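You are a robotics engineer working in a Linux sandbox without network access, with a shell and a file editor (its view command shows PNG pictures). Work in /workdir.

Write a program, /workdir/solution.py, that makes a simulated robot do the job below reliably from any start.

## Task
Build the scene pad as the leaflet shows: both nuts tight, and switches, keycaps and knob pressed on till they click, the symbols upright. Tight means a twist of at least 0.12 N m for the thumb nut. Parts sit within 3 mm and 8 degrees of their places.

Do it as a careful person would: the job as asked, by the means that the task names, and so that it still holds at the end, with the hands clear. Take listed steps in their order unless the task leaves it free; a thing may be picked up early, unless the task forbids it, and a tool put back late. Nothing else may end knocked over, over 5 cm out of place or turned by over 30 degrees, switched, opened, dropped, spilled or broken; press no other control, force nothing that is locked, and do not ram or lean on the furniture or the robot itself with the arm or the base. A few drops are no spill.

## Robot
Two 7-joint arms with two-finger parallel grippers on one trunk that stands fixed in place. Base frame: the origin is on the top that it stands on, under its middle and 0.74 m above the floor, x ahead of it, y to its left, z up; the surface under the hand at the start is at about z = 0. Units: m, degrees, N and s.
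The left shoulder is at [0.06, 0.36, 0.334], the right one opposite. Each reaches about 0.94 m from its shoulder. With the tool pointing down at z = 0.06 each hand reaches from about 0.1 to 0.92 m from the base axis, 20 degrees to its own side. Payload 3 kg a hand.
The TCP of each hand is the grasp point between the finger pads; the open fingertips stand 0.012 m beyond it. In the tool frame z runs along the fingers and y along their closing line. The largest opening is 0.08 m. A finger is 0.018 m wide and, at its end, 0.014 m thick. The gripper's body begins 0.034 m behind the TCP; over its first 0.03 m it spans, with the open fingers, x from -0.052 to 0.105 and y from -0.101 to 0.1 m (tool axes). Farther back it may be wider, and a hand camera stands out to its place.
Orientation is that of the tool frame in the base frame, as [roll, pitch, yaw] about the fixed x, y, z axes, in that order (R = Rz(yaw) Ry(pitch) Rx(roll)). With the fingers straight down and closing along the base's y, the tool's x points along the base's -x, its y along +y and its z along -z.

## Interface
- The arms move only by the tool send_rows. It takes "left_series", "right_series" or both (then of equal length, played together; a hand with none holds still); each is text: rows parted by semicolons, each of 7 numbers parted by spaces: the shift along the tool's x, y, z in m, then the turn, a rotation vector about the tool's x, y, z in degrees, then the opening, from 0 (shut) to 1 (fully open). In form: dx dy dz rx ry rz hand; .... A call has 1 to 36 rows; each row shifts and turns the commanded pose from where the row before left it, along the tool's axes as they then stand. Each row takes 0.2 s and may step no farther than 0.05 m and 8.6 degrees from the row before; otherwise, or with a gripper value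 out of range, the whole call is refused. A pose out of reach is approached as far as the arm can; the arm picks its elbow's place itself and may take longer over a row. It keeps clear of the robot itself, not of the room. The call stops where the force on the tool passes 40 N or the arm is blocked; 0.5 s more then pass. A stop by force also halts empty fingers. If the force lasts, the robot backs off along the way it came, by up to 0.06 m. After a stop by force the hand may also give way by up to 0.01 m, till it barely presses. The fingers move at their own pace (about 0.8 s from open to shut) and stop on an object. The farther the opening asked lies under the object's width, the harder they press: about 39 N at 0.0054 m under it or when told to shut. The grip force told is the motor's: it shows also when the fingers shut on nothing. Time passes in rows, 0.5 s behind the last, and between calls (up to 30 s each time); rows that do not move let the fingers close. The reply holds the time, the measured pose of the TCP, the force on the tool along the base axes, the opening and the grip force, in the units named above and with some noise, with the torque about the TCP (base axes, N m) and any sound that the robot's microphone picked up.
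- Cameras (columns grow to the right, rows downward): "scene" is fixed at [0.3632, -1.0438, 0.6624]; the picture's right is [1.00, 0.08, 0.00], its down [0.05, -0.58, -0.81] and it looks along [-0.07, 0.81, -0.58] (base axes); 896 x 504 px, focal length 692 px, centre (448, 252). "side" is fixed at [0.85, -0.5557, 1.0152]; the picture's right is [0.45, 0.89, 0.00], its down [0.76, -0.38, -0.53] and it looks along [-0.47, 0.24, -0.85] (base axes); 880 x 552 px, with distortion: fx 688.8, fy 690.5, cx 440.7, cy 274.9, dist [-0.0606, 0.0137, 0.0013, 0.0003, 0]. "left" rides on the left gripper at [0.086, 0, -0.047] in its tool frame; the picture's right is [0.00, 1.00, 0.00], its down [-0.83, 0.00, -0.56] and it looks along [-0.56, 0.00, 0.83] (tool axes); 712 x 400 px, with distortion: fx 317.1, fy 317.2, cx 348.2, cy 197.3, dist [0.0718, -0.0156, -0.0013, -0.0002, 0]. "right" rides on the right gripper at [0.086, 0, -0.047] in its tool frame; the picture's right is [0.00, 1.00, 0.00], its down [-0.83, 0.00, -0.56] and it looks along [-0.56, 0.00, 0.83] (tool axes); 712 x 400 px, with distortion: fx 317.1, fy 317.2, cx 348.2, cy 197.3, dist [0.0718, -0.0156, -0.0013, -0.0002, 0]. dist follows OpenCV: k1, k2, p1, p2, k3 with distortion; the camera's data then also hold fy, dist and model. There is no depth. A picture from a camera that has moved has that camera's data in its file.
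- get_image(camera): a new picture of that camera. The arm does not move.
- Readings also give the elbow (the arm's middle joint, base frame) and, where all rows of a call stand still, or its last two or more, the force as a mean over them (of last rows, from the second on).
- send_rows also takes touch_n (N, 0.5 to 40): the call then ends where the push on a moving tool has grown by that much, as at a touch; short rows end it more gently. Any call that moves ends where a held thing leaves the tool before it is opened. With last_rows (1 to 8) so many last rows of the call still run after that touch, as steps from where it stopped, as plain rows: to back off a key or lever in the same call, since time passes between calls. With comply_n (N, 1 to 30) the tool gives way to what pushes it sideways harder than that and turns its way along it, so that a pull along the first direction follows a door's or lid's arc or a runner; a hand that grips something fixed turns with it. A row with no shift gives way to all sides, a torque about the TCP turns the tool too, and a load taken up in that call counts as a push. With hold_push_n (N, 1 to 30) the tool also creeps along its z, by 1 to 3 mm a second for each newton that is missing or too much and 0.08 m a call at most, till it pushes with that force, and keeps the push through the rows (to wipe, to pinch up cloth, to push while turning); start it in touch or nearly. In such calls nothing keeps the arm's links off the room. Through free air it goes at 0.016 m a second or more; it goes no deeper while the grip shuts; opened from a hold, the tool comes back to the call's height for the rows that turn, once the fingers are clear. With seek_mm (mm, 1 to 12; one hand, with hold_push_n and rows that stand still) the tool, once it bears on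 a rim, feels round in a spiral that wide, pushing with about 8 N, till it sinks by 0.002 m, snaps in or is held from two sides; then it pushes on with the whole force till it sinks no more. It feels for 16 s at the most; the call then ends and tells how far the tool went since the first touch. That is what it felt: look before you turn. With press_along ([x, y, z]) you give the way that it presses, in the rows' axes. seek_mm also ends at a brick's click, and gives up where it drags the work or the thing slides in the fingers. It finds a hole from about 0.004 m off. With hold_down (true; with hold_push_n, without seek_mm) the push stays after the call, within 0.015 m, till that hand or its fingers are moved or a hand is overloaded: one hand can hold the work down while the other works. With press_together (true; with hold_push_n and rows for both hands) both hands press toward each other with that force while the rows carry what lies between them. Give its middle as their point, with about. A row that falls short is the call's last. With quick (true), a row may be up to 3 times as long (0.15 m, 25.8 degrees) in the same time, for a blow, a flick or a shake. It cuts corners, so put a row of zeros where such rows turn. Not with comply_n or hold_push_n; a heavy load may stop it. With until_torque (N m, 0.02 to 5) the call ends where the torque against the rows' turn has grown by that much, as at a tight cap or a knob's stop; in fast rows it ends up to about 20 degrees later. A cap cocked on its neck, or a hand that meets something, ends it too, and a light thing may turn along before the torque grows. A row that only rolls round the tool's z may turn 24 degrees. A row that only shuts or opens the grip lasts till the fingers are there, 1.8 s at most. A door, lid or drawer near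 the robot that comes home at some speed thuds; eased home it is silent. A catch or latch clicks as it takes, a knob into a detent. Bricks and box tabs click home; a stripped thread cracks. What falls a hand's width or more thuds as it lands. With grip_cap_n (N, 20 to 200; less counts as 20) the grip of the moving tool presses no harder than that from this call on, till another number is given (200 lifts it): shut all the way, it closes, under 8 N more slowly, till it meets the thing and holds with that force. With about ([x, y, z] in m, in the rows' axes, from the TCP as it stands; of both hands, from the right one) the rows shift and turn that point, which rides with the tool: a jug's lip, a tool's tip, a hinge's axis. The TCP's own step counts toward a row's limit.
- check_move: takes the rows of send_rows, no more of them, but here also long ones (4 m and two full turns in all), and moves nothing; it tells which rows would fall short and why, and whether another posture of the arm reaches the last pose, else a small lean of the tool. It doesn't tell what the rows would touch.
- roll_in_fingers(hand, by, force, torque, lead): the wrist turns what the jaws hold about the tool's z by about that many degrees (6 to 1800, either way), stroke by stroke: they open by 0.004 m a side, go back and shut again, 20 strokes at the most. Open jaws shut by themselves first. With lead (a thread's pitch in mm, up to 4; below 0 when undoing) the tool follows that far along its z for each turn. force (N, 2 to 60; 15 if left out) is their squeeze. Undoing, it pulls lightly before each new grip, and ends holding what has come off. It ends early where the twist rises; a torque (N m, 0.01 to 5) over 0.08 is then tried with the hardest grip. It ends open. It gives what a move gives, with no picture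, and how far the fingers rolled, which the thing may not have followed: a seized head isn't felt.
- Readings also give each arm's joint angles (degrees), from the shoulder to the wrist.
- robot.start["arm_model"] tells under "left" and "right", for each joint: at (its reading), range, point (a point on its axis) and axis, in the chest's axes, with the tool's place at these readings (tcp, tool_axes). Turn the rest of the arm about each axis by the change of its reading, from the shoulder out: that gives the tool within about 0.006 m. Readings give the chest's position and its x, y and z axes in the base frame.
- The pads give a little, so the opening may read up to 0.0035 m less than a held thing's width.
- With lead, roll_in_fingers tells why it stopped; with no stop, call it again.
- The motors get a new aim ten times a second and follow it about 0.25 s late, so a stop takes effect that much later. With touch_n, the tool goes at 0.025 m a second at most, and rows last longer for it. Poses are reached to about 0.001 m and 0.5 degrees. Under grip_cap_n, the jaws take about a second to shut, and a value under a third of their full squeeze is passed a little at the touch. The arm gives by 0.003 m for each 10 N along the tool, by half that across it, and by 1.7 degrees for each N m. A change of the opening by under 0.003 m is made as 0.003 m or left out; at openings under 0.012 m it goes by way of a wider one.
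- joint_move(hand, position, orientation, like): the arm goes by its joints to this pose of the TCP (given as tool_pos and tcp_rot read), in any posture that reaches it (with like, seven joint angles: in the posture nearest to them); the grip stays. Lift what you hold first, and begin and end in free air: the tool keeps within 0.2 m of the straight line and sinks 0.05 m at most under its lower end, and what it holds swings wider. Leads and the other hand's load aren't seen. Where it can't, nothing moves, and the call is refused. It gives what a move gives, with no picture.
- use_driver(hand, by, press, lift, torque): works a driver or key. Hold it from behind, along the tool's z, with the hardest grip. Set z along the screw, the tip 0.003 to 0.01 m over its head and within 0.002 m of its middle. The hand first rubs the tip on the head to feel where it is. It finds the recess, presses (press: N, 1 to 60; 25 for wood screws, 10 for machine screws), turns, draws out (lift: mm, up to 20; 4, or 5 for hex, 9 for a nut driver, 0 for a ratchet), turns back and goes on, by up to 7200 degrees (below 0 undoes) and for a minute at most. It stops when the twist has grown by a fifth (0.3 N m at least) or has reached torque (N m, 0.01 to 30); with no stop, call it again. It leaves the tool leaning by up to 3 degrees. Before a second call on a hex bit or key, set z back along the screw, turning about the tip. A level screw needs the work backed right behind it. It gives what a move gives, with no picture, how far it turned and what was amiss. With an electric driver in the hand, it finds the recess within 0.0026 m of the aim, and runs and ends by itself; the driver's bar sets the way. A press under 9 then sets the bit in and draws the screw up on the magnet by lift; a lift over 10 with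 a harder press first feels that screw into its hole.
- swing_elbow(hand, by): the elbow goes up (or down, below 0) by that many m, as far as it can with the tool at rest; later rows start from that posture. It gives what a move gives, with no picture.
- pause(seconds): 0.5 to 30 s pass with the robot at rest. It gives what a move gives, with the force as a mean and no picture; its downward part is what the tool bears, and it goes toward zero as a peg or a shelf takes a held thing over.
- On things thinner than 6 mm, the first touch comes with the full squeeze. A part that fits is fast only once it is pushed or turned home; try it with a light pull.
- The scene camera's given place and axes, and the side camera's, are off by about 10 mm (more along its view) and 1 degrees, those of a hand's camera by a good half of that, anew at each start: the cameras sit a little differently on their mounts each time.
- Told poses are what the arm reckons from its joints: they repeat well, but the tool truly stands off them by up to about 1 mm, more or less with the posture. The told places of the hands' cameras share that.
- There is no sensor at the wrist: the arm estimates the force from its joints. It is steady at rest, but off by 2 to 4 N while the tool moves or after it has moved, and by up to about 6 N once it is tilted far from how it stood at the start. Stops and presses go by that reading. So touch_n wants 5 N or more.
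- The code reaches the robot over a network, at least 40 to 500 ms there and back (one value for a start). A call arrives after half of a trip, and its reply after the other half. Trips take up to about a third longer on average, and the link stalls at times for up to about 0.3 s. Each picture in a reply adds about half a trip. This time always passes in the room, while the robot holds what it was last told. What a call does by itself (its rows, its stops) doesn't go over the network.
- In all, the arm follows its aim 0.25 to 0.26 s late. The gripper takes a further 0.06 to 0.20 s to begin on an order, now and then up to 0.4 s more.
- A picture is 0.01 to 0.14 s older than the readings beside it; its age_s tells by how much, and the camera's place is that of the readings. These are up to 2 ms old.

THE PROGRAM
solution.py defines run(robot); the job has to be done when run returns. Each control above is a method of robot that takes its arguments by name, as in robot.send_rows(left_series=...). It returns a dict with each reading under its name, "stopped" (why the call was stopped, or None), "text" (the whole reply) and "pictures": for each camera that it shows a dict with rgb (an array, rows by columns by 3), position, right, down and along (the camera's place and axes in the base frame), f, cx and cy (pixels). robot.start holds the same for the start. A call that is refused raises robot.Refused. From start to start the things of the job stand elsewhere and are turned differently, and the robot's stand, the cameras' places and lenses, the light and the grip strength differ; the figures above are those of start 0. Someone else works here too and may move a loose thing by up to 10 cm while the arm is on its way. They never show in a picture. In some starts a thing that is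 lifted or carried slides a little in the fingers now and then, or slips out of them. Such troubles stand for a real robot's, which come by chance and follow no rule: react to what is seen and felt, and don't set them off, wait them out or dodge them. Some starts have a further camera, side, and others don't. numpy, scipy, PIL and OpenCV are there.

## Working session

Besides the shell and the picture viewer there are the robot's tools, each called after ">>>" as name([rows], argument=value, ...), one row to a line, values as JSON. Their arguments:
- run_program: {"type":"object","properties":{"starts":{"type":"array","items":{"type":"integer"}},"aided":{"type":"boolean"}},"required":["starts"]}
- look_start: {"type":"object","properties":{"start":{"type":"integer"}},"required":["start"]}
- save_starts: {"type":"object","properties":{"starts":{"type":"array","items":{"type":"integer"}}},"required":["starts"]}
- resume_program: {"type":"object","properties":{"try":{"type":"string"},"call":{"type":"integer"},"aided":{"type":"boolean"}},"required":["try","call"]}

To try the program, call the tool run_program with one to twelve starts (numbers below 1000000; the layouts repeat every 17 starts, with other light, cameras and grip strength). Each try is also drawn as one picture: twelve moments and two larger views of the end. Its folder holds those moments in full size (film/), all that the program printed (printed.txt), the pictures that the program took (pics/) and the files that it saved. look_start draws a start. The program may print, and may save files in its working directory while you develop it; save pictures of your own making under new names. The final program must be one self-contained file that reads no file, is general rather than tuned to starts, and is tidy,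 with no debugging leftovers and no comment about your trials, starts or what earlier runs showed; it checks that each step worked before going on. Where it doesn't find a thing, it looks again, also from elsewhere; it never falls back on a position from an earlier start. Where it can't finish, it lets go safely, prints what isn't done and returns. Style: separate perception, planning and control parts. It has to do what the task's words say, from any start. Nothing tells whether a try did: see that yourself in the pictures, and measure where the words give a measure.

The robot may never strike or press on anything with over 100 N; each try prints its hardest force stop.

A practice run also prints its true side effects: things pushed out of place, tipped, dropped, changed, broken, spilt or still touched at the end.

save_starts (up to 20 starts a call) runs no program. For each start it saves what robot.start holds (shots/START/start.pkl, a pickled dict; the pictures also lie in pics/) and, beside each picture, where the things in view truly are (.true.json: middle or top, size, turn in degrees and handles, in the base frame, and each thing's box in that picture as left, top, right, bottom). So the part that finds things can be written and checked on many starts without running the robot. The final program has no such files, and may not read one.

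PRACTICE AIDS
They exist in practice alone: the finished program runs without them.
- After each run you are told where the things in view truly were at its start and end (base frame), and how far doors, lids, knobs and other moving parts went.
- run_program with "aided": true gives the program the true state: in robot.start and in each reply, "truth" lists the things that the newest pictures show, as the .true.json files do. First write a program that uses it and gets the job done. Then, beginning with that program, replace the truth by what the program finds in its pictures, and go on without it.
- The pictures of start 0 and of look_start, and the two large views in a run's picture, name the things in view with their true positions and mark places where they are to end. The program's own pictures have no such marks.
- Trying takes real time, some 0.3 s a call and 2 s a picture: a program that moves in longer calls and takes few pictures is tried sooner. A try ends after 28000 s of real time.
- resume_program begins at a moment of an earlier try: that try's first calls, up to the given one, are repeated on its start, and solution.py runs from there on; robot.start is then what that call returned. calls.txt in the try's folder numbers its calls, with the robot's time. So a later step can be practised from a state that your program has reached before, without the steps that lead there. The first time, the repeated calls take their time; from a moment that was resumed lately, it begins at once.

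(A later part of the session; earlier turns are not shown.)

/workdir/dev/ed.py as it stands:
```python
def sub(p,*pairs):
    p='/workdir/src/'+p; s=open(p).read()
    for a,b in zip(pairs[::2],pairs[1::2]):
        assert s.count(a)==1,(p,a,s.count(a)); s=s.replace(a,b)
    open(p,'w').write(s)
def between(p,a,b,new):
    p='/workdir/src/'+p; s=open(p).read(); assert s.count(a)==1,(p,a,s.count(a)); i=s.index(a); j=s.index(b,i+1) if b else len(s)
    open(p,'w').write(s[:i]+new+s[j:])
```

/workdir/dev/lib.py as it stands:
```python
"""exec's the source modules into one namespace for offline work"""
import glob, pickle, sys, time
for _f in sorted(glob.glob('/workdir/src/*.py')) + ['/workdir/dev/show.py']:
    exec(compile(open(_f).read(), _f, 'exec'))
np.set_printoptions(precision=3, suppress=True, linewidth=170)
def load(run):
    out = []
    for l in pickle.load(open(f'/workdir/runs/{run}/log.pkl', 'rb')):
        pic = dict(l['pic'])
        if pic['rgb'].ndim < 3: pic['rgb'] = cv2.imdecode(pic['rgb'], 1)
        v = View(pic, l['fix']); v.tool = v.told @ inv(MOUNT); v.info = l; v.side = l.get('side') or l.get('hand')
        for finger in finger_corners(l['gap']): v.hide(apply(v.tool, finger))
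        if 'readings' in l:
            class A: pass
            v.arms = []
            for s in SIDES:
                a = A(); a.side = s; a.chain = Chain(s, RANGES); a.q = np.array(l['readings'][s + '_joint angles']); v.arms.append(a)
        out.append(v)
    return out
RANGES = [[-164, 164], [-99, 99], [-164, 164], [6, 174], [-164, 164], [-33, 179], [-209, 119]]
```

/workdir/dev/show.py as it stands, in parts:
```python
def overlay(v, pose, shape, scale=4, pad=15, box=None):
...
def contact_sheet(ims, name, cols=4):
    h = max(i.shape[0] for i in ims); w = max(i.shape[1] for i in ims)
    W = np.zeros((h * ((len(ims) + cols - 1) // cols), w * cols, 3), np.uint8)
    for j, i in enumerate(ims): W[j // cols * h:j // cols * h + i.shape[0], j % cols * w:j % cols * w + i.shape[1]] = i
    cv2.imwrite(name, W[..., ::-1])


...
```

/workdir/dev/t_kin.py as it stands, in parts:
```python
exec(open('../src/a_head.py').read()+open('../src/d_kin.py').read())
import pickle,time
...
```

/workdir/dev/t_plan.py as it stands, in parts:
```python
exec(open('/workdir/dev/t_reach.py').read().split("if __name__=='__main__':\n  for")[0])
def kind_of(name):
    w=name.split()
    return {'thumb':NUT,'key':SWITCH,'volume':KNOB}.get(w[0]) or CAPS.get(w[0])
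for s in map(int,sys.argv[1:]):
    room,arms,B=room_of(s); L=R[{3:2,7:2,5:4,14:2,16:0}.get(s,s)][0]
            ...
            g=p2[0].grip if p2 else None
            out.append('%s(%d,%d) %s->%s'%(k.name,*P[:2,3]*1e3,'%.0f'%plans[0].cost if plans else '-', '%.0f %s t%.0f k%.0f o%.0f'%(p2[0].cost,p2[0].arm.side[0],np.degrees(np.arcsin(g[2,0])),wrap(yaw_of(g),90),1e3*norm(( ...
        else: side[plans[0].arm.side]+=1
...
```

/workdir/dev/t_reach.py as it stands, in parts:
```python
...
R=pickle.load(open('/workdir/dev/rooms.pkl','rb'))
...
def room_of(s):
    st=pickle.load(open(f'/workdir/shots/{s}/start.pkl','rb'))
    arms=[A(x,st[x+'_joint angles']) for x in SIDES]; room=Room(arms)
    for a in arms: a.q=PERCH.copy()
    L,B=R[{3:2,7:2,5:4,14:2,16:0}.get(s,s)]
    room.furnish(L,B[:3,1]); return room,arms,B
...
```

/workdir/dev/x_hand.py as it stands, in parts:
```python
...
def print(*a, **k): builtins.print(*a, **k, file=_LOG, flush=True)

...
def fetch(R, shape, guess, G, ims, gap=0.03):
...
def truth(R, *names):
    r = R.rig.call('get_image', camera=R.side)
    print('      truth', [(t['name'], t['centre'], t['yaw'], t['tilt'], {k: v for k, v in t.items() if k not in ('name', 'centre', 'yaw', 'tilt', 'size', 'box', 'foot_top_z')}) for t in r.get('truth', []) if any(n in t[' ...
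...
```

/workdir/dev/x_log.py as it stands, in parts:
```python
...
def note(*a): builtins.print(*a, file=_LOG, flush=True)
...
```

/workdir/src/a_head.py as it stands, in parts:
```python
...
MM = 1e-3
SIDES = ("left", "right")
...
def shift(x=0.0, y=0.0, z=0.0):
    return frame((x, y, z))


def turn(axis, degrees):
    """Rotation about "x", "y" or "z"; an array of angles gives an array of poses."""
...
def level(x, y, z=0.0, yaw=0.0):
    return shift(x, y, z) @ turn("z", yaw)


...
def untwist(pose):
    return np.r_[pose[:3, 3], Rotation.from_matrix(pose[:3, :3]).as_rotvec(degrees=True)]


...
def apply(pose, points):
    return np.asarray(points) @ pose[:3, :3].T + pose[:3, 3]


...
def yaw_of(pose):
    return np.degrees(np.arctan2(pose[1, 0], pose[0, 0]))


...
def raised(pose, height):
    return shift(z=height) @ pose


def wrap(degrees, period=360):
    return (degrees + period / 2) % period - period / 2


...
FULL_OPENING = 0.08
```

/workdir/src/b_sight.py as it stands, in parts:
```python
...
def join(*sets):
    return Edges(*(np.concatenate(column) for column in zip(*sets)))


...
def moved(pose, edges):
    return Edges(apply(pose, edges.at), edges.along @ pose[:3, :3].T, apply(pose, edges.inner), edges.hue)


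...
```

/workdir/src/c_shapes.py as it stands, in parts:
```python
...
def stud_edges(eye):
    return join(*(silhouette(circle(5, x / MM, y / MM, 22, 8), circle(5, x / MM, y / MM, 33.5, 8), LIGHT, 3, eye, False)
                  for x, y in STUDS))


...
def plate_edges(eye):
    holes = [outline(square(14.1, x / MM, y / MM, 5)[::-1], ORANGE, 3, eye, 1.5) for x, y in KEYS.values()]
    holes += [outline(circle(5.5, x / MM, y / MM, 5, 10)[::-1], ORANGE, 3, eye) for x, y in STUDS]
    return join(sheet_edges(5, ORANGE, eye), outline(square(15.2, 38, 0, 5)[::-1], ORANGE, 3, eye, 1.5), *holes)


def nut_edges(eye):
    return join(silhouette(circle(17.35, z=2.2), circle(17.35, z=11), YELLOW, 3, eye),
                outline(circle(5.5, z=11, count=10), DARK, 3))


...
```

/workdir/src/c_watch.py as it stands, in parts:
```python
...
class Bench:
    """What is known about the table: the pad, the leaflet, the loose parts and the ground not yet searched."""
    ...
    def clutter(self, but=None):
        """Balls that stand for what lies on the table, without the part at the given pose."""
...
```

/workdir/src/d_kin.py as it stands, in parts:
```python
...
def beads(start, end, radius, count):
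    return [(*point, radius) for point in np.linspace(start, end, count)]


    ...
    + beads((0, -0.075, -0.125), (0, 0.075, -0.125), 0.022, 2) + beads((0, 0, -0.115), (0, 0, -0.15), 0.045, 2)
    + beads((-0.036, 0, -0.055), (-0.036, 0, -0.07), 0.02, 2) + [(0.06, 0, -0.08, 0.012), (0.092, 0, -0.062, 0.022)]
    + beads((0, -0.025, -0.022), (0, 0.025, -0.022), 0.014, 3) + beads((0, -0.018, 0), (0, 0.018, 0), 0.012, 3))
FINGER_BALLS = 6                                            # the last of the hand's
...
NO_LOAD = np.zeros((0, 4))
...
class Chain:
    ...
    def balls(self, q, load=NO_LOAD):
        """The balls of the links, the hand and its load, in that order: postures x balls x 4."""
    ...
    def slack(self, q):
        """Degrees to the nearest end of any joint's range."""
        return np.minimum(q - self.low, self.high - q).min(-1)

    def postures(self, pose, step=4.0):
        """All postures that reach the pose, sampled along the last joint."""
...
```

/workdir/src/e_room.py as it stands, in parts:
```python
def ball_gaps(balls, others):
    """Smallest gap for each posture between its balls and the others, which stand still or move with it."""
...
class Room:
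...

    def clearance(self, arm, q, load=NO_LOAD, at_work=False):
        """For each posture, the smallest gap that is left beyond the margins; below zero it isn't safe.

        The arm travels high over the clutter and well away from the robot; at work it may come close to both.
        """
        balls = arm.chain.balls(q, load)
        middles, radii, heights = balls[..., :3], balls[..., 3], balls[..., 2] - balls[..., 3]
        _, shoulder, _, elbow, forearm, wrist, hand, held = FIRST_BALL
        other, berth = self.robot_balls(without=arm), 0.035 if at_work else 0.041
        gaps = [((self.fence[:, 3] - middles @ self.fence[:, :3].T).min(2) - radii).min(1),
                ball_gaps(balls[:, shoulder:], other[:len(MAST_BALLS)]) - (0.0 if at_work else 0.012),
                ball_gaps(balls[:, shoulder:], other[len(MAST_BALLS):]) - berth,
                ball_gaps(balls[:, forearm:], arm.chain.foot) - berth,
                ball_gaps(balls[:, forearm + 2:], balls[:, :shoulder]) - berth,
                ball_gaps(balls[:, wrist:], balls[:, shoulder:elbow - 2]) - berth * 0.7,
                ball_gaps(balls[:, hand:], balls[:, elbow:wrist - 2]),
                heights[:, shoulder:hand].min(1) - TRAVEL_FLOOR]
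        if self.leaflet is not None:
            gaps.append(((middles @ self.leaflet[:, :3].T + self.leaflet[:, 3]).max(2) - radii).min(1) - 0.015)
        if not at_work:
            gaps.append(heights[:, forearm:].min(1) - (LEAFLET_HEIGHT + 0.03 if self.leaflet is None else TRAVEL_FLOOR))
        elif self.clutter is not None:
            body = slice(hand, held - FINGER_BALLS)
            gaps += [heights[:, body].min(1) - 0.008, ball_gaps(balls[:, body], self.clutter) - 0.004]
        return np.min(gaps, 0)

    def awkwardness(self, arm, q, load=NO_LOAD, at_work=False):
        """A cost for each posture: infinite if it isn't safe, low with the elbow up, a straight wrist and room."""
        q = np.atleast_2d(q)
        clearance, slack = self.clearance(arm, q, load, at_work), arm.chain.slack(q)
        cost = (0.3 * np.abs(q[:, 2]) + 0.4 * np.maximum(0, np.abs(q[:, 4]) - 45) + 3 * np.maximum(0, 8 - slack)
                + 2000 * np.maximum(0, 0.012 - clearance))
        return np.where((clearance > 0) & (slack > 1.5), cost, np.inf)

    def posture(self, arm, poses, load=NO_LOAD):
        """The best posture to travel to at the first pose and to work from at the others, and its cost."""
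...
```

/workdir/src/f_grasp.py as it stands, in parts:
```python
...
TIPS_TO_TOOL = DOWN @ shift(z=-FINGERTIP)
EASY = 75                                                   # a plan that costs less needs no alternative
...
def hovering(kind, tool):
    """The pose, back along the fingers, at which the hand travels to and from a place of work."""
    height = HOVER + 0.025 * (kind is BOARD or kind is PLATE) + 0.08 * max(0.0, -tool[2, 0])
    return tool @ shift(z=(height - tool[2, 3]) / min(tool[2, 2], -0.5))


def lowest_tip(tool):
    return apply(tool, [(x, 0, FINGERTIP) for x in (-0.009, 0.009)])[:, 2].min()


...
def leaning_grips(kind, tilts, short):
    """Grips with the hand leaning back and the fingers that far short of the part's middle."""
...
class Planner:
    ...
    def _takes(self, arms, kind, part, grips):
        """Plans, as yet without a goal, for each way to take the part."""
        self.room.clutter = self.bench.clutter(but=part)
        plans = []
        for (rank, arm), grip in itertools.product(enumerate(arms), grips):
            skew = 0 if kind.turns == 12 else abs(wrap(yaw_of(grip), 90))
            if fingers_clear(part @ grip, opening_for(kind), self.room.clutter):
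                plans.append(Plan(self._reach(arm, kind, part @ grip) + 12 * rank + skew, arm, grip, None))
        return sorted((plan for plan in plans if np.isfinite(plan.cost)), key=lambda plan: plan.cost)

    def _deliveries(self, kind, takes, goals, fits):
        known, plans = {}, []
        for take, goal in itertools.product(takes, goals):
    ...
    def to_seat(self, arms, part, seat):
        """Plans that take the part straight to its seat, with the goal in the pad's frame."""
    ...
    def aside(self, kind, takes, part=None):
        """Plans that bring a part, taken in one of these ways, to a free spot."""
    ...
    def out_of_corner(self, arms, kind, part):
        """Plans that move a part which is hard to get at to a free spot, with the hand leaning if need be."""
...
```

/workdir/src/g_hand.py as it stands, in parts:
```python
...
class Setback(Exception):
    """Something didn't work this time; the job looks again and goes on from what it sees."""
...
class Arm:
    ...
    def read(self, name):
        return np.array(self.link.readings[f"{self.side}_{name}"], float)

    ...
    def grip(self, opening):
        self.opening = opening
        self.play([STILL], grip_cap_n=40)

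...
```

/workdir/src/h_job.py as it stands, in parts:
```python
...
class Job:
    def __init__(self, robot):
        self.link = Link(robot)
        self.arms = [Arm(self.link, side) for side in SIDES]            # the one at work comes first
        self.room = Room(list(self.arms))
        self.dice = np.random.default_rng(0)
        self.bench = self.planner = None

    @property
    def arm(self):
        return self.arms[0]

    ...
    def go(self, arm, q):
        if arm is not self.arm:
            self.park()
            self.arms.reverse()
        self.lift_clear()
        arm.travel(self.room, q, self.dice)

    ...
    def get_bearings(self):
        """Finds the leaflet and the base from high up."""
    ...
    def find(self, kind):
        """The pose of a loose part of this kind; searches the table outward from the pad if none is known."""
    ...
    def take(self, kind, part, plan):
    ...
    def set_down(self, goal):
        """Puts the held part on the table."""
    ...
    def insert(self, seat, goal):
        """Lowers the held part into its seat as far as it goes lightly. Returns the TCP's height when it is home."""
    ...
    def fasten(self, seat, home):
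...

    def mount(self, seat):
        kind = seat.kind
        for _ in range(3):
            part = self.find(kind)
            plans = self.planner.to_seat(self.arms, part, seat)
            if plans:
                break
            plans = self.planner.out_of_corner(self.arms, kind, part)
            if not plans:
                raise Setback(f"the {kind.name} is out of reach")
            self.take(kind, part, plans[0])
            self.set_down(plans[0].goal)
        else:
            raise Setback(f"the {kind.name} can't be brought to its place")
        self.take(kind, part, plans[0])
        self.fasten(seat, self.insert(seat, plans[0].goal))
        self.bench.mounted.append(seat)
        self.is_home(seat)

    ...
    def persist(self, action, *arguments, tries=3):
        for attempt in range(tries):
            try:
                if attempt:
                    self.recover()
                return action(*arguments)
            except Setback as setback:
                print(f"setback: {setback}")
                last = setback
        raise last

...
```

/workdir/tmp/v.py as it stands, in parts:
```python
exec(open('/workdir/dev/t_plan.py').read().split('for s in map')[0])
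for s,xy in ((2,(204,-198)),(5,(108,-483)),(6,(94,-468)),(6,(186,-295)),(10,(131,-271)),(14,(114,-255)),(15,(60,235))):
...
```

```bash
cd /workdir; cat > dev/t_why.py <<'E'
exec(open('/workdir/dev/t_plan.py').read().split('for s in map')[0])
src=open('/workdir/src/e_room.py').read(); a=src.index('    def clearance('); b=src.index('    def awkwardness')
import textwrap
exec(textwrap.dedent(src[a:b]).replace('def clearance','def gaps_of').replace('np.min(gaps, 0)','np.array(gaps)'))
NAMES='fence mast other foot l1 l2 fore floor leaf low clut'.split()
def why(room,arm,kind,tool):
    best=None
    for q in arm.chain.postures(tool,6.0):
        g=gaps_of(room,arm,q,NO_LOAD,True)[:,0]; m=min(g.min(),(arm.chain.slack(q)-1.5)*1e-3)
        if best is None or m>best[0]: best=(m,q,g)
    return best
def explain(s,xy,options=(((0,), 0), ((-12, 15), 0), ((-25, 28, 40), 0), ((-26,), 5 * MM), ((-27,), 9 * MM))):
    room,arms,B=room_of(s); L=R[{3:2,7:2,5:4,14:2,16:0}.get(s,s)][0]
    bench=Bench(L,B); pl=Planner(room,bench); bench.sheets={}; room.clutter=bench.clutter()
    t=min(truth(s),key=lambda t:norm(np.array(t['centre'][:2])*1e3-xy)); k=kind_of(t['name']); P=level(*t['centre'][:2],0,t['yaw'])
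    res=[]
    for tilts,short in options:
        for g in leaning_grips(k,tilts,short):
            for a in arms:
                w=why(room,a,k,P@g)
                if w: res.append((w[0],a,g,w,short))
    res.sort(key=lambda r:-r[0]); print(s,xy)
    for m,a,g,w,short in res[:3]:
        h=hovering(k,P@g); Q=a.chain.postures(h,3.0); G=gaps_of(room,a,Q) if len(Q) else None
        j=G.min(0).argmax() if len(Q) else 0
        print('  %.1f'%(m*1e3),a.side,'t%.0f k%.0f o%.0f'%(np.degrees(np.arcsin(g[2,0])),wrap(yaw_of(g),90),short*1e3),w[1].round().astype(int),{n:round(x*1e3) for n,x in zip(NAMES,w[2]) if x<0.006},'hover',{n:round(x*1e3) for n,x in zip(NAMES,G[:,j]) if x<0.006} if len(Q) else None)
if __name__=='__main__':
    for s,xy in ((5,(108,-483)),(6,(94,-468)),(6,(186,-295)),(10,(131,-271)),(14,(114,-255)),(15,(60,235))): explain(s,xy)
E
python dev/t_why.py
```

```text
5 (108, -483)
  3.1 right t-25 k-0 o0 [-60  33   8 152 159 -22  13] {'low': 3} hover {}
  3.1 right t-25 k-22 o0 [ 142  -38  143  155 -136  -27  -53] {'foot': 4, 'low': 3} hover {'l1': -27}
  1.2 right t-26 k12 o5 [ 156  -37  148  152 -156  -22  -47] {'low': 1} hover {}
6 (94, -468)
  -3.0 right t-27 k-0 o9 [ 153  -40  140  155 -139  -26  -59] {'foot': -3, 'low': -1} hover {}
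  -3.1 right t-27 k12 o9 [ 108  -36 -151  158  130  -27   43] {'foot': -3, 'low': -1} hover {}
  -4.5 right t-27 k-12 o9 [ 131  -35  159  151 -160  -23  -29] {'foot': -5, 'low': -1} hover {'l1': -17}
6 (186, -295)
  -8.4 right t28 k-22 o0 [  64   34   -4  152  156  -21 -179] {'foot': -8, 'clut': -5} hover {}
  -8.4 left t28 k-22 o0 [  12   88   68  106 -110   43 -149] {'other': -8, 'clut': -5} hover {}
  -9.6 right t-12 k-22 o0 [  3  25  25 161 153  -8  61] {'foot': 5, 'clut': -10} hover {}
10 (131, -271)
  -0.7 left t-27 k12 o9 [ -82  -44  162  109   74   35 -119] {'other': 1, 'low': -1} hover {}
  -0.7 left t-27 k-12 o9 [  62   46   18  105   27   33 -113] {'other': 1, 'low': -1} hover {}
  -0.7 right t-27 k-12 o9 [  5  37  33 154 152 -22  49] {'foot': 1, 'low': -1} hover {}
14 (114, -255)
  -0.7 left t-27 k-12 o9 [  60   52   30   94  149  -17 -185] {'other': -1, 'low': -1} hover {}
  -0.7 right t-27 k-12 o9 [ 55  35  18 151 156 -25  25] {'foot': -1, 'low': -1} hover {}
  -4.3 left t-26 k-12 o5 [  62   53   27   91  155  -18 -191] {'other': -4, 'low': 1} hover {}
15 (60, 235)
  -0.7 right t-27 k0 o9 [  12   89   69  123 -122   52   49] {'other': -1, 'low': -1} hover {}
  -0.7 right t-27 k-15 o9 [-161  -78 -114  123 -122   52   73] {'other': -1, 'low': -1} hover {}
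  -0.7 left t-27 k-15 o9 [ 111   36  -21  149 -158  -25  -29] {'foot': -1, 'low': -1} hover {}
```

```bash
cd /workdir; python - <<'E'
exec(open('/workdir/dev/ed.py').read())
sub('d_kin.py','''[(0.06, 0, -0.08, 0.012), (0.092, 0, -0.062, 0.022)]
''','''[(0.06, 0, -0.08, 0.012), (0.092, 0, -0.06, 0.022)]
    + beads((0.099, -0.015, -0.04), (0.099, 0.015, -0.04), 0.007, 2)
''')
sub('e_room.py','heights[:, body].min(1) - 0.008, ball_gaps(balls[:, body], self.clutter) - 0.004','heights[:, body].min(1) - 0.002, ball_gaps(balls[:, body], self.clutter) - 0.002')
between('f_grasp.py','        plans = []\n        for tilts, short in',None,'''        plans = []
        for tilts, short in (((0,), 0), ((-12, 15), 0), ((-19, 28), 0), ((-6, -12), 5 * MM), ((-25, 40), 0),
                             ((-6, -19, -25), 5 * MM), ((-6, -12, -19, -25), 9 * MM)):
            takes = self._takes(arms, kind, part, leaning_grips(kind, tilts, short))
            plans += self.aside(kind, takes[:4], part)
            if any(plan.cost < EASY for plan in plans):
                break
        return sorted(plans, key=lambda plan: plan.cost)
''')
between('h_job.py','    def mount(self, seat):','        self.fasten(seat','''    def fetch(self, seat):
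        """Takes a part for the seat, by way of a free spot if it lies awkwardly. Returns its goal in the pad."""
        kind = seat.kind
        for detours_left in (2, 1, 0):
            part = self.find(kind)
            direct = self.planner.to_seat(self.arms, part, seat)
            cost = direct[0].cost if direct else np.inf
            detours = self.planner.out_of_corner(self.arms, kind, part) if cost > EASY and detours_left else []
            if detours and detours[0].cost < cost - 15:
                plan = self.choose(detours)
                self.take(kind, part, plan)
                self.set_down(plan.goal)
            elif direct:
                plan = self.choose(direct)
                self.take(kind, part, plan)
                return plan.goal
            else:
                break
        raise Setback(f"the {kind.name} is out of reach")

    def choose(self, plans):
        """The easiest plan, or after setbacks one of the next."""
        fair = [plan for plan in plans if plan.cost < plans[0].cost + 40]
        return fair[self.setbacks % len(fair)]

    def mount(self, seat):
        goal = self.fetch(seat)
''')
sub('h_job.py','self.insert(seat, plans[0].goal)','self.insert(seat, goal)','''        for attempt in range(tries):
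            try:
                if attempt:''','''        for self.setbacks in range(tries):
            try:
                if self.setbacks:''','self.bench = self.planner = None','self.bench = self.planner = None\n        self.setbacks = 0')
E
cat > dev/y3.py <<'E'

_full = _run
def _run(robot):
    if abs(robot.start['left_tool_pos'][0] - 0.6324) < 0.002: return _full(robot)
    job = Job(robot); job.get_bearings(); room = job.room; room.clutter = None; out = []
    c = np.array((0.06, -0.36))
    for side in SIDES:
      for b in (90, 60, 25, 0, -35, -70):
        arm = [a for a in job.arms if a.side == side][0]
        u = np.array([np.cos(np.radians(b)), np.sin(np.radians(b))])
        def at(r, t, d=0, roll=0):
            T = level(*(c + r * u), 0, b + (0 if t > 0 else 180) + d) @ turn('x', roll) @ turn('y', t) @ TIPS_TO_TOOL
            return raised(T, 0.0007 - lowest_tip(T) + 0.014 * abs(np.sin(np.radians(roll))))
        T = at(0.14, -25); q, cost = room.posture(arm, [hovering(None, T), T])
        if q is None: note('none', side, b); continue
        try: job.go(arm, q)
        except Setback as e: note('  SETBACK', side, b, e); continue
        arm.grip(0.027); res = []
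        for t, d, roll, r0 in ((-25, 0, 0, .135), (-25, 12, 0, .135), (-25, -12, 0, .135), (-25, 25, 0, .135), (-25, -25, 0, .135), (-19, 0, 0, .15), (-12, 0, 0, .16), (0, 0, 0, .17), (-25, 25, 12, .135), (-25, 25, -12, .135), (-25, -25, 12, .135), (-25, -25, -12, .135)):
            way = [arm.aim, hovering(None, at(r0 + 0.02, t, d, roll))] + [at(r0 - 0.001 * k, t, d, roll) for k in range(34)]
            rows = "; ".join(" ".join(f"{v:.6f}" for v in (*untwist(inv(p) @ n), arm.opening / FULL_OPENING)) for p, n in zip(way, way[1:]))
            text = robot.check_move(**{side + '_series': rows})['text']
            import re
            m = re.search(r'\(row (\d+): ([^;]*)', text)
            r = r0 - 0.001 * (int(m[1]) - 3) if m else r0 - 0.033
            res.append('t%d d%d r%d: %.0f%s' % (t, d, roll, r * 1e3, (m[2][-4:] if m and 'body' not in m[2] else '') if m else '<'))
            out.append(dict(side=side, b=b, t=t, d=d, roll=roll, r=r, tool=at(r, t, d, roll), q=arm.q, why=m and m[2], row=m and int(m[1])))
        note('LIM', side, b, np.round(arm.q), ' | '.join(res))
    pickle.dump(out, open('probe.pkl', 'wb'))
E
python build.py show.py x_log.py y3.py
```

```text
1871 lines
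```

>>> run_program(starts=[0,9], aided=true)

```text
start 0: the program ran to its end; ended at 613 s after 380 calls; force stops 2, the hardest at 41 N; side effects: pad base tipped; pad nut0 is still touched; picture: runs/027_start0/film.png
truly, at the start (base frame, m): scene pad board middle [0.399, -0.084, 0.012], turned -39.0 degrees; switch plate middle [0.204, 0.007, 0.015], turned -23.0 degrees; thumb nut middle [0.428, -0.256, 0.006], turned 136.0 degrees; thumb nut middle [0.505, -0.188, 0.006], turned 92.0 degrees; key switch middle [0.317, -0.329, 0.008], turned -54.0 degrees; key switch middle [0.395, -0.42, 0.008], turned 49.0 degrees; key switch middle [0.464, -0.313, 0.008], turned 138.0 degrees; key switch middle [0.433, -0.211, 0.008], turned -68.0 degrees; key switch middle [0.258, -0.416, 0.008], turned 111.0 degrees; key switch middle [0.223, -0.282, 0.008], turned 42.0 degrees; record keycap middle [0.217, -0.465, 0.005], turned -7.0 degrees; play keycap middle [0.55, -0.365, 0.005], turned 21.0 degrees; pause keycap middle [0.492, -0.407, 0.005], turned -6.0 degrees; stop keycap middle [0.399, -0.285, 0.005], turned 77.0 degrees; plus keycap middle [0.347, -0.402, 0.005], turned 143.0 degrees; minus keycap middle [0.555, -0.211, 0.005], turned 10.0 degrees
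truly, at the end (base frame, m): scene pad board middle [0.196, 0.205, 0.676], turned -178.0 degrees; switch plate middle [0.2, 0.201, 0.674], turned -179.0 degrees; thumb nut middle [0.21, 0.199, 0.746], turned -125.0 degrees; thumb nut middle [0.505, -0.188, 0.006], turned 92.0 degrees; key switch middle [0.317, -0.329, 0.008], turned -54.0 degrees; key switch middle [0.395, -0.42, 0.008], turned 49.0 degrees; key switch middle [0.464, -0.313, 0.008], turned 138.0 degrees; key switch middle [0.433, -0.211, 0.008], turned -68.0 degrees; key switch middle [0.258, -0.416, 0.008], turned 111.0 degrees; key switch middle [0.223, -0.282, 0.008], turned 42.0 degrees; record keycap middle [0.217, -0.465, 0.005], turned -7.0 degrees; play keycap middle [0.55, -0.365, 0.005], turned 21.0 degrees; pause keycap middle [0.492, -0.407, 0.005], turned -6.0 degrees; stop keycap middle [0.43, -0.302, 0.005], turned 76.0 degrees; plus keycap middle [0.347, -0.402, 0.005], turned 143.0 degrees; minus keycap middle [0.555, -0.211, 0.005], turned 10.0 degrees
setback: the nut didn't get tight
setback: the left arm was stopped on its way
setback: the left arm was stopped on its way
stopped: the left arm was stopped on its way

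start 9: the program ran to its end; ended at 39 s after 65 calls; force stops 0; side effects: none; picture: runs/027_start9/film.png
truly, at the start (base frame, m): scene pad board middle [0.07, 0.146, 0.012], turned 97.0 degrees; switch plate middle [0.363, 0.225, 0.015], turned -72.0 degrees; thumb nut middle [0.256, -0.164, 0.006], turned -44.0 degrees; thumb nut middle [0.165, -0.189, 0.006], turned -163.0 degrees; key switch middle [0.057, -0.205, 0.008], turned -146.0 degrees; key switch middle [0.371, -0.14, 0.008], turned 27.0 degrees; key switch middle [0.131, -0.264, 0.008], turned -165.0 degrees; key switch middle [0.373, -0.102, 0.008], turned -18.0 degrees; record keycap middle [0.114, -0.041, 0.005], turned -157.0 degrees; play keycap middle [0.399, -0.204, 0.005], turned -105.0 degrees; pause keycap middle [0.268, -0.24, 0.005], turned -145.0 degrees; stop keycap middle [0.143, -0.001, 0.005], turned 0.0 degrees; plus keycap middle [0.087, -0.082, 0.005], turned 142.0 degrees; volume knob middle [0.154, -0.074, 0.008], turned 25.0 degrees; leaflet middle [0.557, -0.018, 0.133], turned -83.0 degrees; parts rest middle [0.319, 0.211, 0.006], turned -72.0 degrees
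truly, at the end (base frame, m): scene pad board middle [0.07, 0.146, 0.012], turned 97.0 degrees; switch plate middle [0.363, 0.225, 0.015], turned -72.0 degrees; thumb nut middle [0.256, -0.164, 0.006], turned -44.0 degrees; thumb nut middle [0.165, -0.189, 0.006], turned -163.0 degrees; key switch middle [0.057, -0.205, 0.008], turned -146.0 degrees; key switch middle [0.301, -0.175, 0.008], turned 133.0 degrees; key switch middle [0.371, -0.14, 0.008], turned 27.0 degrees; key switch middle [0.131, -0.264, 0.008], turned -165.0 degrees; key switch middle [0.373, -0.102, 0.008], turned -18.0 degrees; key switch middle [0.368, 0.063, 0.008], turned 97.0 degrees; record keycap middle [0.114, -0.041, 0.005], turned -157.0 degrees; play keycap middle [0.399, -0.204, 0.005], turned -105.0 degrees; pause keycap middle [0.268, -0.24, 0.005], turned -145.0 degrees; stop keycap middle [0.143, -0.001, 0.005], turned 0.0 degrees; plus keycap middle [0.087, -0.082, 0.005], turned 142.0 degrees; minus keycap middle [0.251, -0.401, 0.005], turned 71.0 degrees
```

```bash
cd /workdir; grep -E "LIM|none|SETBACK|Trace|Error" runs/027_start9/log.txt | cut -c1-330; echo; n=$(grep -n "> insert (left nut" runs/027_start0/log.txt | head -1 | cut -d: -f1); tail -n +$n runs/027_start0/log.txt | head -34 | cut -c1-220;  tail -n +$n runs/027_start0/log.txt | grep -E "until_torque" | sed -E 's/\{.*\}//; s/stopped in row/S/; s/\(left hand\).*//' | awk '{$2="";$3="";$5=""; print}' | cut -c1-140
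```

```text
LIM left 90 [ 85.  18.  -5. 141. -56.  -6.  48.] t-25 d0 r0: 123 | t-25 d12 r0: 125 | t-25 d-12 r0: 126 | t-25 d25 r0: 128 | t-25 d-25 r0: 128 | t-19 d0 r0: 130 | t-12 d0 r0: 140 | t0 d0 r0: 152 | t-25 d25 r12: 137 | t-25 d25 r-12: 124 | t-25 d-25 r12: 120 | t-25 d-25 r-12: 134
LIM left 60 [ 75.  20.   7. 132.  57.  16. -92.] t-25 d0 r0: 125 | t-25 d12 r0: 127 | t-25 d-12 r0: 128 | t-25 d25 r0: 130 | t-25 d-25 r0: 130 | t-19 d0 r0: 132 | t-12 d0 r0: 142 | t0 d0 r0: 154 | t-25 d25 r12: 136 | t-25 d25 r-12: 123 | t-25 d-25 r12: 123 | t-25 d-25 r-12: 136
LIM left 25 [  63.   35.    8.  102.   30.   44. -108.] t-25 d0 r0: 125 | t-25 d12 r0: 128 | t-25 d-12 r0: 127 | t-25 d25 r0: 129 | t-25 d-25 r0: 129 | t-19 d0 r0: 132 | t-12 d0 r0: 141 | t0 d0 r0: 154 | t-25 d25 r12: 136 | t-25 d25 r-12: 122 | t-25 d-25 r12: 123 | t-25 d-25 r-12: 134
LIM left 0 [  49.   63.   35.   62.   -8.   70. -107.] t-25 d0 r0: 123 | t-25 d12 r0: 126 | t-25 d-12 r0: 124 | t-25 d25 r0: 127 | t-25 d-25 r0: 137ched | t-19 d0 r0: 129 | t-12 d0 r0: 139 | t0 d0 r0: 152 | t-25 d25 r12: 134 | t-25 d25 r-12: 120 | t-25 d-25 r12: 121 | t-25 d-25 r-12: 137ched
none left -35
none left -70
none right 90
none right 60
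none right 25
none right 0
none right -35
none right -70

> insert (left nut, [-70.00 12.00 20.60 | 0.00 0.00 -0.00]) 
   #179 291.9 l joint  [258.9, -136.8, 85.4] [-180.0, 0.4, -44.8] q [66, 22, 2, 130, -1, 28, -156]  dq [-4, 0, 3, 0, -3, 0, 2] F [-0.8, 0.7, 0.8] gap 16.6 
   #180 picture 42
  fit watch_hold nut_edges [42] [258.56 -137.45 70.46 | -0.04 0.38 -44.63] 0.82/22 moved [0.08 0.02 0.06 | -0.01 0.02 0.00] in hand [0.64 -0.10 15.40 | -179.92 0.19 -0.25]
  fit track_pad plate_edges [42] [300.31 -195.16 16.70 | -0.10 -0.03 -44.90] 0.99/89 moved [0.05 -0.14 0.07 | -0.10 -0.03 -0.03]
   #181 293.5 l 3 rows  [258.6, -136.4, 65.3] [179.5, 0.2, -44.9] q [65, 25, 3, 130, -2, 25, -156]  F [-0.5, -1.0, 1.4] gap 16.6 
   #182 295.1 l 4 rows  [258.6, -136.1, 53.8] [179.5, 0.2, -44.9] q [65, 27, 3, 129, -2, 24, -156]  F [0.0, -0.4, 0.5] gap 16.6 
   #183 picture 43
  fit watch_hold nut_edges [43] [258.79 -136.98 38.98 | -0.32 0.11 -44.68] 0.77/22 moved [0.10 0.01 0.04 | -0.00 0.00 0.00] in hand [0.74 -0.12 15.35 | -179.92 0.19 -0.25]
  fit track_pad plate_edges [43] [300.70 -195.58 17.51 | -0.11 -0.45 -44.97] 0.74/89 moved [0.56 0.01 0.81 | -0.11 -0.45 -0.07]
   #184 297.2 l 5 rows  [259.5, -137.0, 54.0] [179.9, -0.1, -45.4] q [66, 27, 2, 129, -3, 24, -155]  F [-0.1, -1.9, 0.1] gap 16.6 
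   #185 298.9 l 5 rows  [259.5, -136.9, 54.7] [179.6, -0.5, -45.4] q [65, 27, 3, 130, -3, 23, -156]  F [-0.7, 0.2, 0.3] gap 16.6 
   #186 300.6 l 5 rows  [259.4, -136.4, 54.3] [179.6, -0.5, -44.9] q [65, 27, 3, 130, -3, 23, -155]  F [-0.5, -0.5, -0.4] gap 16.6 
   #187 302.3 l 5 rows  [259.3, -136.4, 53.8] [179.9, -0.1, -45.4] q [65, 27, 3, 129, -3, 24, -155]  F [-1.1, 0.9, -0.3] gap 16.6 
   #188 304.0 l 5 rows  [259.4, -136.9, 54.0] [179.7, -0.4, -45.0] q [65, 27, 3, 130, -3, 23, -155]  F [0.5, -0.4, -1.1] gap 16.6 
   #189 305.8 l 5 rows  [259.2, -136.8, 54.2] [179.7, -0.4, -45.0] q [67, 27, 1, 130, -1, 23, -156]  F [-1.0, 0.0, -1.0] gap 16.6 
   #190 picture 44
  fit watch_hold nut_edges [44] [259.47 -137.70 39.31 | -0.14 -0.52 -44.81] 0.77/22 moved [0.06 0.00 0.02 | -0.00 -0.02 0.00] in hand [0.80 -0.12 15.34 | -179.92 0.21 -0.25]
  fit track_pad plate_edges [44] [300.63 -195.64 17.75 | -0.06 -0.52 -45.02] 0.66/93 moved [-0.13 -0.06 0.24 | -0.06 -0.52 -0.05]
   #191 308.2 l 17 rows {'touch_n': 5.0} [258.9, -136.5, 49.3] [179.7, -0.4, -45.0] q [66, 27, 2, 130, -2, 23, -156]  F [-0.6, -0.2, -0.3] gap 16.6 stopped in row 7 (left hand): the force on the tool changed by as much a
< touch True 0.0s
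   #192 309.5 l 3 rows  [258.9, -136.7, 54.5] [179.7, -0.4, -45.0] q [66, 27, 2, 130, -2, 23, -156]  F [0.0, 1.0, -0.7] gap 16.6 
   #193 picture 45
  fit watch_hold nut_edges [45] [259.39 -137.67 39.63 | -0.14 -0.53 -44.81] 0.77/22 moved [0.05 -0.04 0.04 | -0.00 -0.00 0.00] in hand [0.84 -0.08 15.29 | -179.93 0.21 -0.25]
  fit track_pad plate_edges [45] [300.63 -195.60 17.74 | -0.06 -0.55 -45.04] 0.63/93 moved [-0.17 0.05 -0.01 | -0.06 -0.55 -0.02]
   #194 311.6 l 5 rows  [258.8, -136.5, 54.4] [179.7, -0.4, -45.5] q [66, 27, 2, 130, -2, 23, -156]  F [0.4, -0.8, -0.2] gap 16.6 
   #195 313.3 l 5 rows  [259.4, -136.5, 54.2] [179.7, -0.4, -45.0] q [66, 27, 2, 130, -2, 23, -156]  F [0.5, 0.1, 0.1] gap 16.6 
   #196 315.0 l 5 rows  [259.4, -136.4, 54.7] [180.0, -0.1, -45.5] q [66, 27, 2, 129, -2, 24, -156]  F [-0.2, 0.0, -0.5] gap 16.6 
   #197 316.8 l 5 rows  [259.5, -136.5, 54.0] [179.7, -0.5, -45.0] q [66, 27, 2, 130, -2, 23, -155]  F [0.0, 0.1, -0.6] gap 16.6 
   #198 318.5 l 5 rows  [258.5, -136.9, 54.6] [179.7, -0.5, -45.0] q [66, 27, 2, 130, -2, 23, -155]  F [0.4, 1.5, -0.3] gap 16.6 
   #199 320.2 l 5 rows  [259.4, -136.9, 54.1] [179.7, -0.5, -45.5] q [65, 27, 2, 130, -3, 23, -156]  F [1.0, 0.4, -0.6] gap 16.6 
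   #200 picture 46
  fit watch_hold nut_edges [46] [260.23 -138.23 39.03 | -0.17 -0.62 -45.33] 0.82/22 moved [0.04 0.03 0.02 | -0.00 -0.01 0.00] in hand [0.88 -0.11 15.27 | -179.93 0.22 -0.25]
  fit track_pad plate_edges [46] [300.59 -195.67 17.37 | -0.26 -0.67 -45.10] 0.55/92 moved [-0.13 -0.06 -0.38 | -0.26 -0.67 -0.06]
#225   8  [259.8, -136.2, 40.5] [-179.5, -0.3, -144.3] q [-2, 71, 70, 122, -84, 63, -209] F [2.4, 1.1, -1.1] gap 16.6 left hand out of reach
#230   15  [258.8, -135.3, 40.4] [179.9, -0.6, -89.9] q [-2, 68, 69, 123, -82, 60, -155] F [3.1, -0.8, -1.0] gap 16.9
#235   8  [258.9, -135.7, 40.7] [-179.3, -0.3, -144.5] q [-4, 74, 72, 123, -86, 66, -209] F [3.3, -1.9, -0.4] gap 16.9 left hand out of reac
#240   15  [258.1, -135.6, 40.0] [179.6, -1.0, -90.1] q [-3, 73, 71, 123, -85, 64, -155] F [2.3, 1.0, -0.4] gap 16.9
#245   8  [257.3, -135.5, 39.8] [-179.7, -0.6, -144.6] q [-6, 81, 75, 122, -90, 72, -209] F [0.1, -0.3, -0.9] gap 16.9 left hand out of reac
#250   15  [258.6, -135.5, 39.7] [-179.9, -0.9, -90.3] q [-6, 81, 75, 123, -91, 72, -154] F [-0.6, 0.0, -2.6] gap 16.6
#255   8  [257.4, -135.1, 39.7] [-179.7, -0.4, -145.0] q [-5, 81, 75, 122, -90, 72, -209] F [-2.6, 0.2, 0.3] gap 16.9 left hand out of reach
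#260   15  [259.2, -135.6, 38.8] [-179.7, -1.1, -90.1] q [-6, 80, 74, 123, -91, 71, -154] F [-3.1, 1.8, -0.1] gap 16.6
#265   8  [258.7, -135.1, 39.1] [-179.3, -0.3, -145.1] q [-5, 78, 73, 123, -89, 69, -209] F [-2.7, 3.4, -0.2] gap 16.9 left hand out of reac
#270   15  [259.3, -135.6, 38.6] [-179.9, -1.1, -89.9] q [-5, 78, 73, 123, -89, 68, -154] F [0.3, -0.9, -0.6] gap 16.9
#275   8  [258.5, -135.5, 39.0] [-179.4, -0.3, -145.2] q [-5, 80, 74, 122, -90, 71, -209] F [-3.7, 2.4, 0.5] gap 16.9 left hand out of reach
#280   15  [259.1, -136.2, 38.7] [-179.9, -1.2, -89.8] q [-5, 79, 74, 123, -90, 70, -154] F [-3.4, -1.6, -1.6] gap 16.9
#285   8  [258.5, -135.4, 38.1] [-179.1, -0.4, -145.3] q [-5, 79, 74, 123, -90, 70, -209] F [-0.8, 0.9, -0.6] gap 16.6 left hand out of reac
#290   15  [258.5, -135.5, 38.2] [179.8, -0.5, -90.0] q [-5, 79, 74, 122, -89, 70, -154] F [0.4, -0.6, -0.1] gap 16.9
#295   8  [258.6, -135.6, 38.3] [-179.6, -0.3, -144.7] q [-5, 79, 74, 122, -90, 70, -209] F [0.9, -0.8, 0.7] gap 16.6 left hand out of reach
#300   15  [258.5, -135.5, 38.0] [179.9, -0.9, -90.2] q [-5, 79, 74, 122, -90, 70, -154] F [-0.2, -0.1, -0.9] gap 16.9
#305   8  [258.5, -135.6, 37.9] [-179.5, -0.7, -144.8] q [-5, 79, 74, 122, -89, 69, -209] F [0.4, -1.2, -1.3] gap 16.9 left hand out of reac
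#310   15  [258.8, -134.9, 37.6] [-179.7, -0.6, -90.1] q [-5, 78, 73, 123, -89, 69, -154] F [-0.3, 0.4, 0.2] gap 16.6
#315   8  [258.6, -135.4, 37.7] [-179.3, -0.2, -145.4] q [-5, 79, 74, 122, -90, 70, -209] F [3.5, 1.1, -1.7] gap 16.9 left hand out of reach
#320   15  [258.3, -135.3, 37.4] [179.9, -0.9, -90.0] q [-5, 79, 74, 123, -90, 69, -154] F [0.5, -0.7, -0.4] gap 16.6
#325   8  [258.2, -135.7, 37.2] [-179.4, -0.1, -145.2] q [-5, 79, 74, 122, -90, 70, -209] F [3.9, -0.4, -0.4] gap 16.9 left hand out of reac
#330   15  [258.2, -135.1, 37.4] [179.8, -0.9, -89.9] q [-5, 79, 73, 123, -89, 69, -154] F [1.0, -0.8, 0.1] gap 16.9
#335   8  [258.6, -135.3, 37.1] [-179.6, -0.5, -145.2] q [-5, 79, 74, 122, -89, 70, -209] F [2.8, 0.5, 0.1] gap 16.9 left hand out of reach,
#340   15  [258.2, -134.9, 36.7] [-179.8, -1.0, -89.8] q [-5, 79, 73, 123, -90, 69, -154] F [3.1, 0.1, -0.3] gap 16.9
#345   8  [258.7, -135.3, 36.2] [-179.4, -0.4, -144.9] q [-5, 79, 74, 122, -90, 70, -209] F [3.2, -1.4, -1.1] gap 16.6 left hand out of reac
#350   15  [257.9, -135.5, 37.2] [-180.0, -0.9, -90.3] q [-5, 79, 73, 123, -90, 69, -154] F [-0.9, -1.8, -0.5] gap 16.9
#355   8  [258.3, -135.2, 36.9] [-179.2, -0.3, -145.3] q [-5, 79, 73, 123, -90, 69, -209] F [2.9, -0.9, -0.8] gap 16.6 left hand out of reac
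#360   15  [257.4, -135.1, 35.6] [179.8, -0.9, -90.0] q [-5, 78, 73, 123, -89, 69, -154] F [0.6, -0.1, -0.3] gap 16.9
#365   8  [257.9, -135.2, 35.5] [-179.5, -0.6, -145.2] q [-5, 79, 73, 122, -90, 69, -209] F [4.0, -0.9, 0.7] gap 16.9 left hand out of reach
#370   15  [258.2, -135.4, 36.2] [180.0, -1.0, -76.1] q [-5, 78, 73, 123, -90, 69, -140] F [0.8, 0.0, -1.7] gap 16.6 S 11
```

```bash
cd /workdir; n=$(grep -n "> insert (left nut" runs/027_start0/log.txt | head -1 | cut -d: -f1); tail -n +$n runs/027_start0/log.txt | head -85 | grep -E "touch_n|track_pad" | cut -c1-150; cat > tmp/v.py <<'E'
exec(open('/workdir/dev/lib.py').read())
V=load('027_start0'); F=pickle.load(open('/workdir/runs/027_start0/fits.pkl','rb'))
ims=[]
for k in (42,44):
    v=V[k]; f=[f for f in F if f['views']==[k] and f['shape']=='plate_edges'][0]; g=[f for f in F if f['views']==[k] and f['shape']=='nut_edges'][0]
    ims.append(overlay(v,f['pose'],lambda eye:join(plate_edges(eye),moved(inv(f['pose'])@g['pose'],nut_edges(apply(inv(g['pose'])@f['pose'],eye))),moved(shift(z=-0.0156),stud_edges(eye+[0,0,0.0156]))),2,box=(130,0,570,400)))
contact_sheet(ims,'/workdir/tmp/a.png',2)
E
python tmp/v.py
```

```text
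  fit track_pad plate_edges [42] [300.31 -195.16 16.70 | -0.10 -0.03 -44.90] 0.99/89 moved [0.05 -0.14 0.07 | -0.10 -0.03 -0.03]
  fit track_pad plate_edges [43] [300.70 -195.58 17.51 | -0.11 -0.45 -44.97] 0.74/89 moved [0.56 0.01 0.81 | -0.11 -0.45 -0.07]
  fit track_pad plate_edges [44] [300.63 -195.64 17.75 | -0.06 -0.52 -45.02] 0.66/93 moved [-0.13 -0.06 0.24 | -0.06 -0.52 -0.05]
   #191 308.2 l 17 rows {'touch_n': 5.0} [258.9, -136.5, 49.3] [179.7, -0.4, -45.0] q [66, 27, 2, 130, -2, 23, -156]  F [-0.6, -0.2, -0.3] gap 16.6 st
  fit track_pad plate_edges [45] [300.63 -195.60 17.74 | -0.06 -0.55 -45.04] 0.63/93 moved [-0.17 0.05 -0.01 | -0.06 -0.55 -0.02]
  fit track_pad plate_edges [46] [300.59 -195.67 17.37 | -0.26 -0.67 -45.10] 0.55/92 moved [-0.13 -0.06 -0.38 | -0.26 -0.67 -0.06]
   #206 331.7 l 17 rows {'touch_n': 5.0} [258.8, -136.1, 46.7] [179.7, -0.5, -45.5] q [66, 28, 2, 130, -2, 22, -156]  F [-0.7, -1.0, 0.2] gap 16.6 sto
  fit track_pad plate_edges [47] [300.53 -195.68 17.84 | -0.07 -0.57 -45.04] 0.65/88 moved [-0.22 0.02 0.47 | -0.07 -0.57 0.06]
  fit track_pad plate_edges [48] [300.49 -195.44 17.69 | -0.27 -0.58 -45.04] 0.57/92 moved [-0.35 0.16 -0.15 | -0.27 -0.58 0.00]
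   #214 342.6 l 17 rows {'touch_n': 5.0} [259.2, -136.6, 49.5] [179.7, -0.5, -45.0] q [65, 27, 3, 130, -3, 22, -155]  F [-0.2, -0.7, 0.5] gap 16.6 sto
  fit track_pad plate_edges [49] [300.48 -195.39 17.61 | -0.30 -0.62 -45.06] 0.55/92 moved [-0.20 0.10 -0.09 | -0.30 -0.62 -0.02]
  fit track_pad plate_edges [50] [300.89 -195.59 17.79 | -0.10 -0.54 -44.97] 0.67/89 moved [0.26 0.24 0.18 | -0.10 -0.54 0.10]
   #224 358.2 l 17 rows {'touch_n': 5.0} [258.6, -135.8, 40.8] [179.8, -0.5, -45.1] q [64, 29, 3, 129, -4, 22, -154]  F [-0.1, 0.9, -1.0] gap 16.6 sto
```

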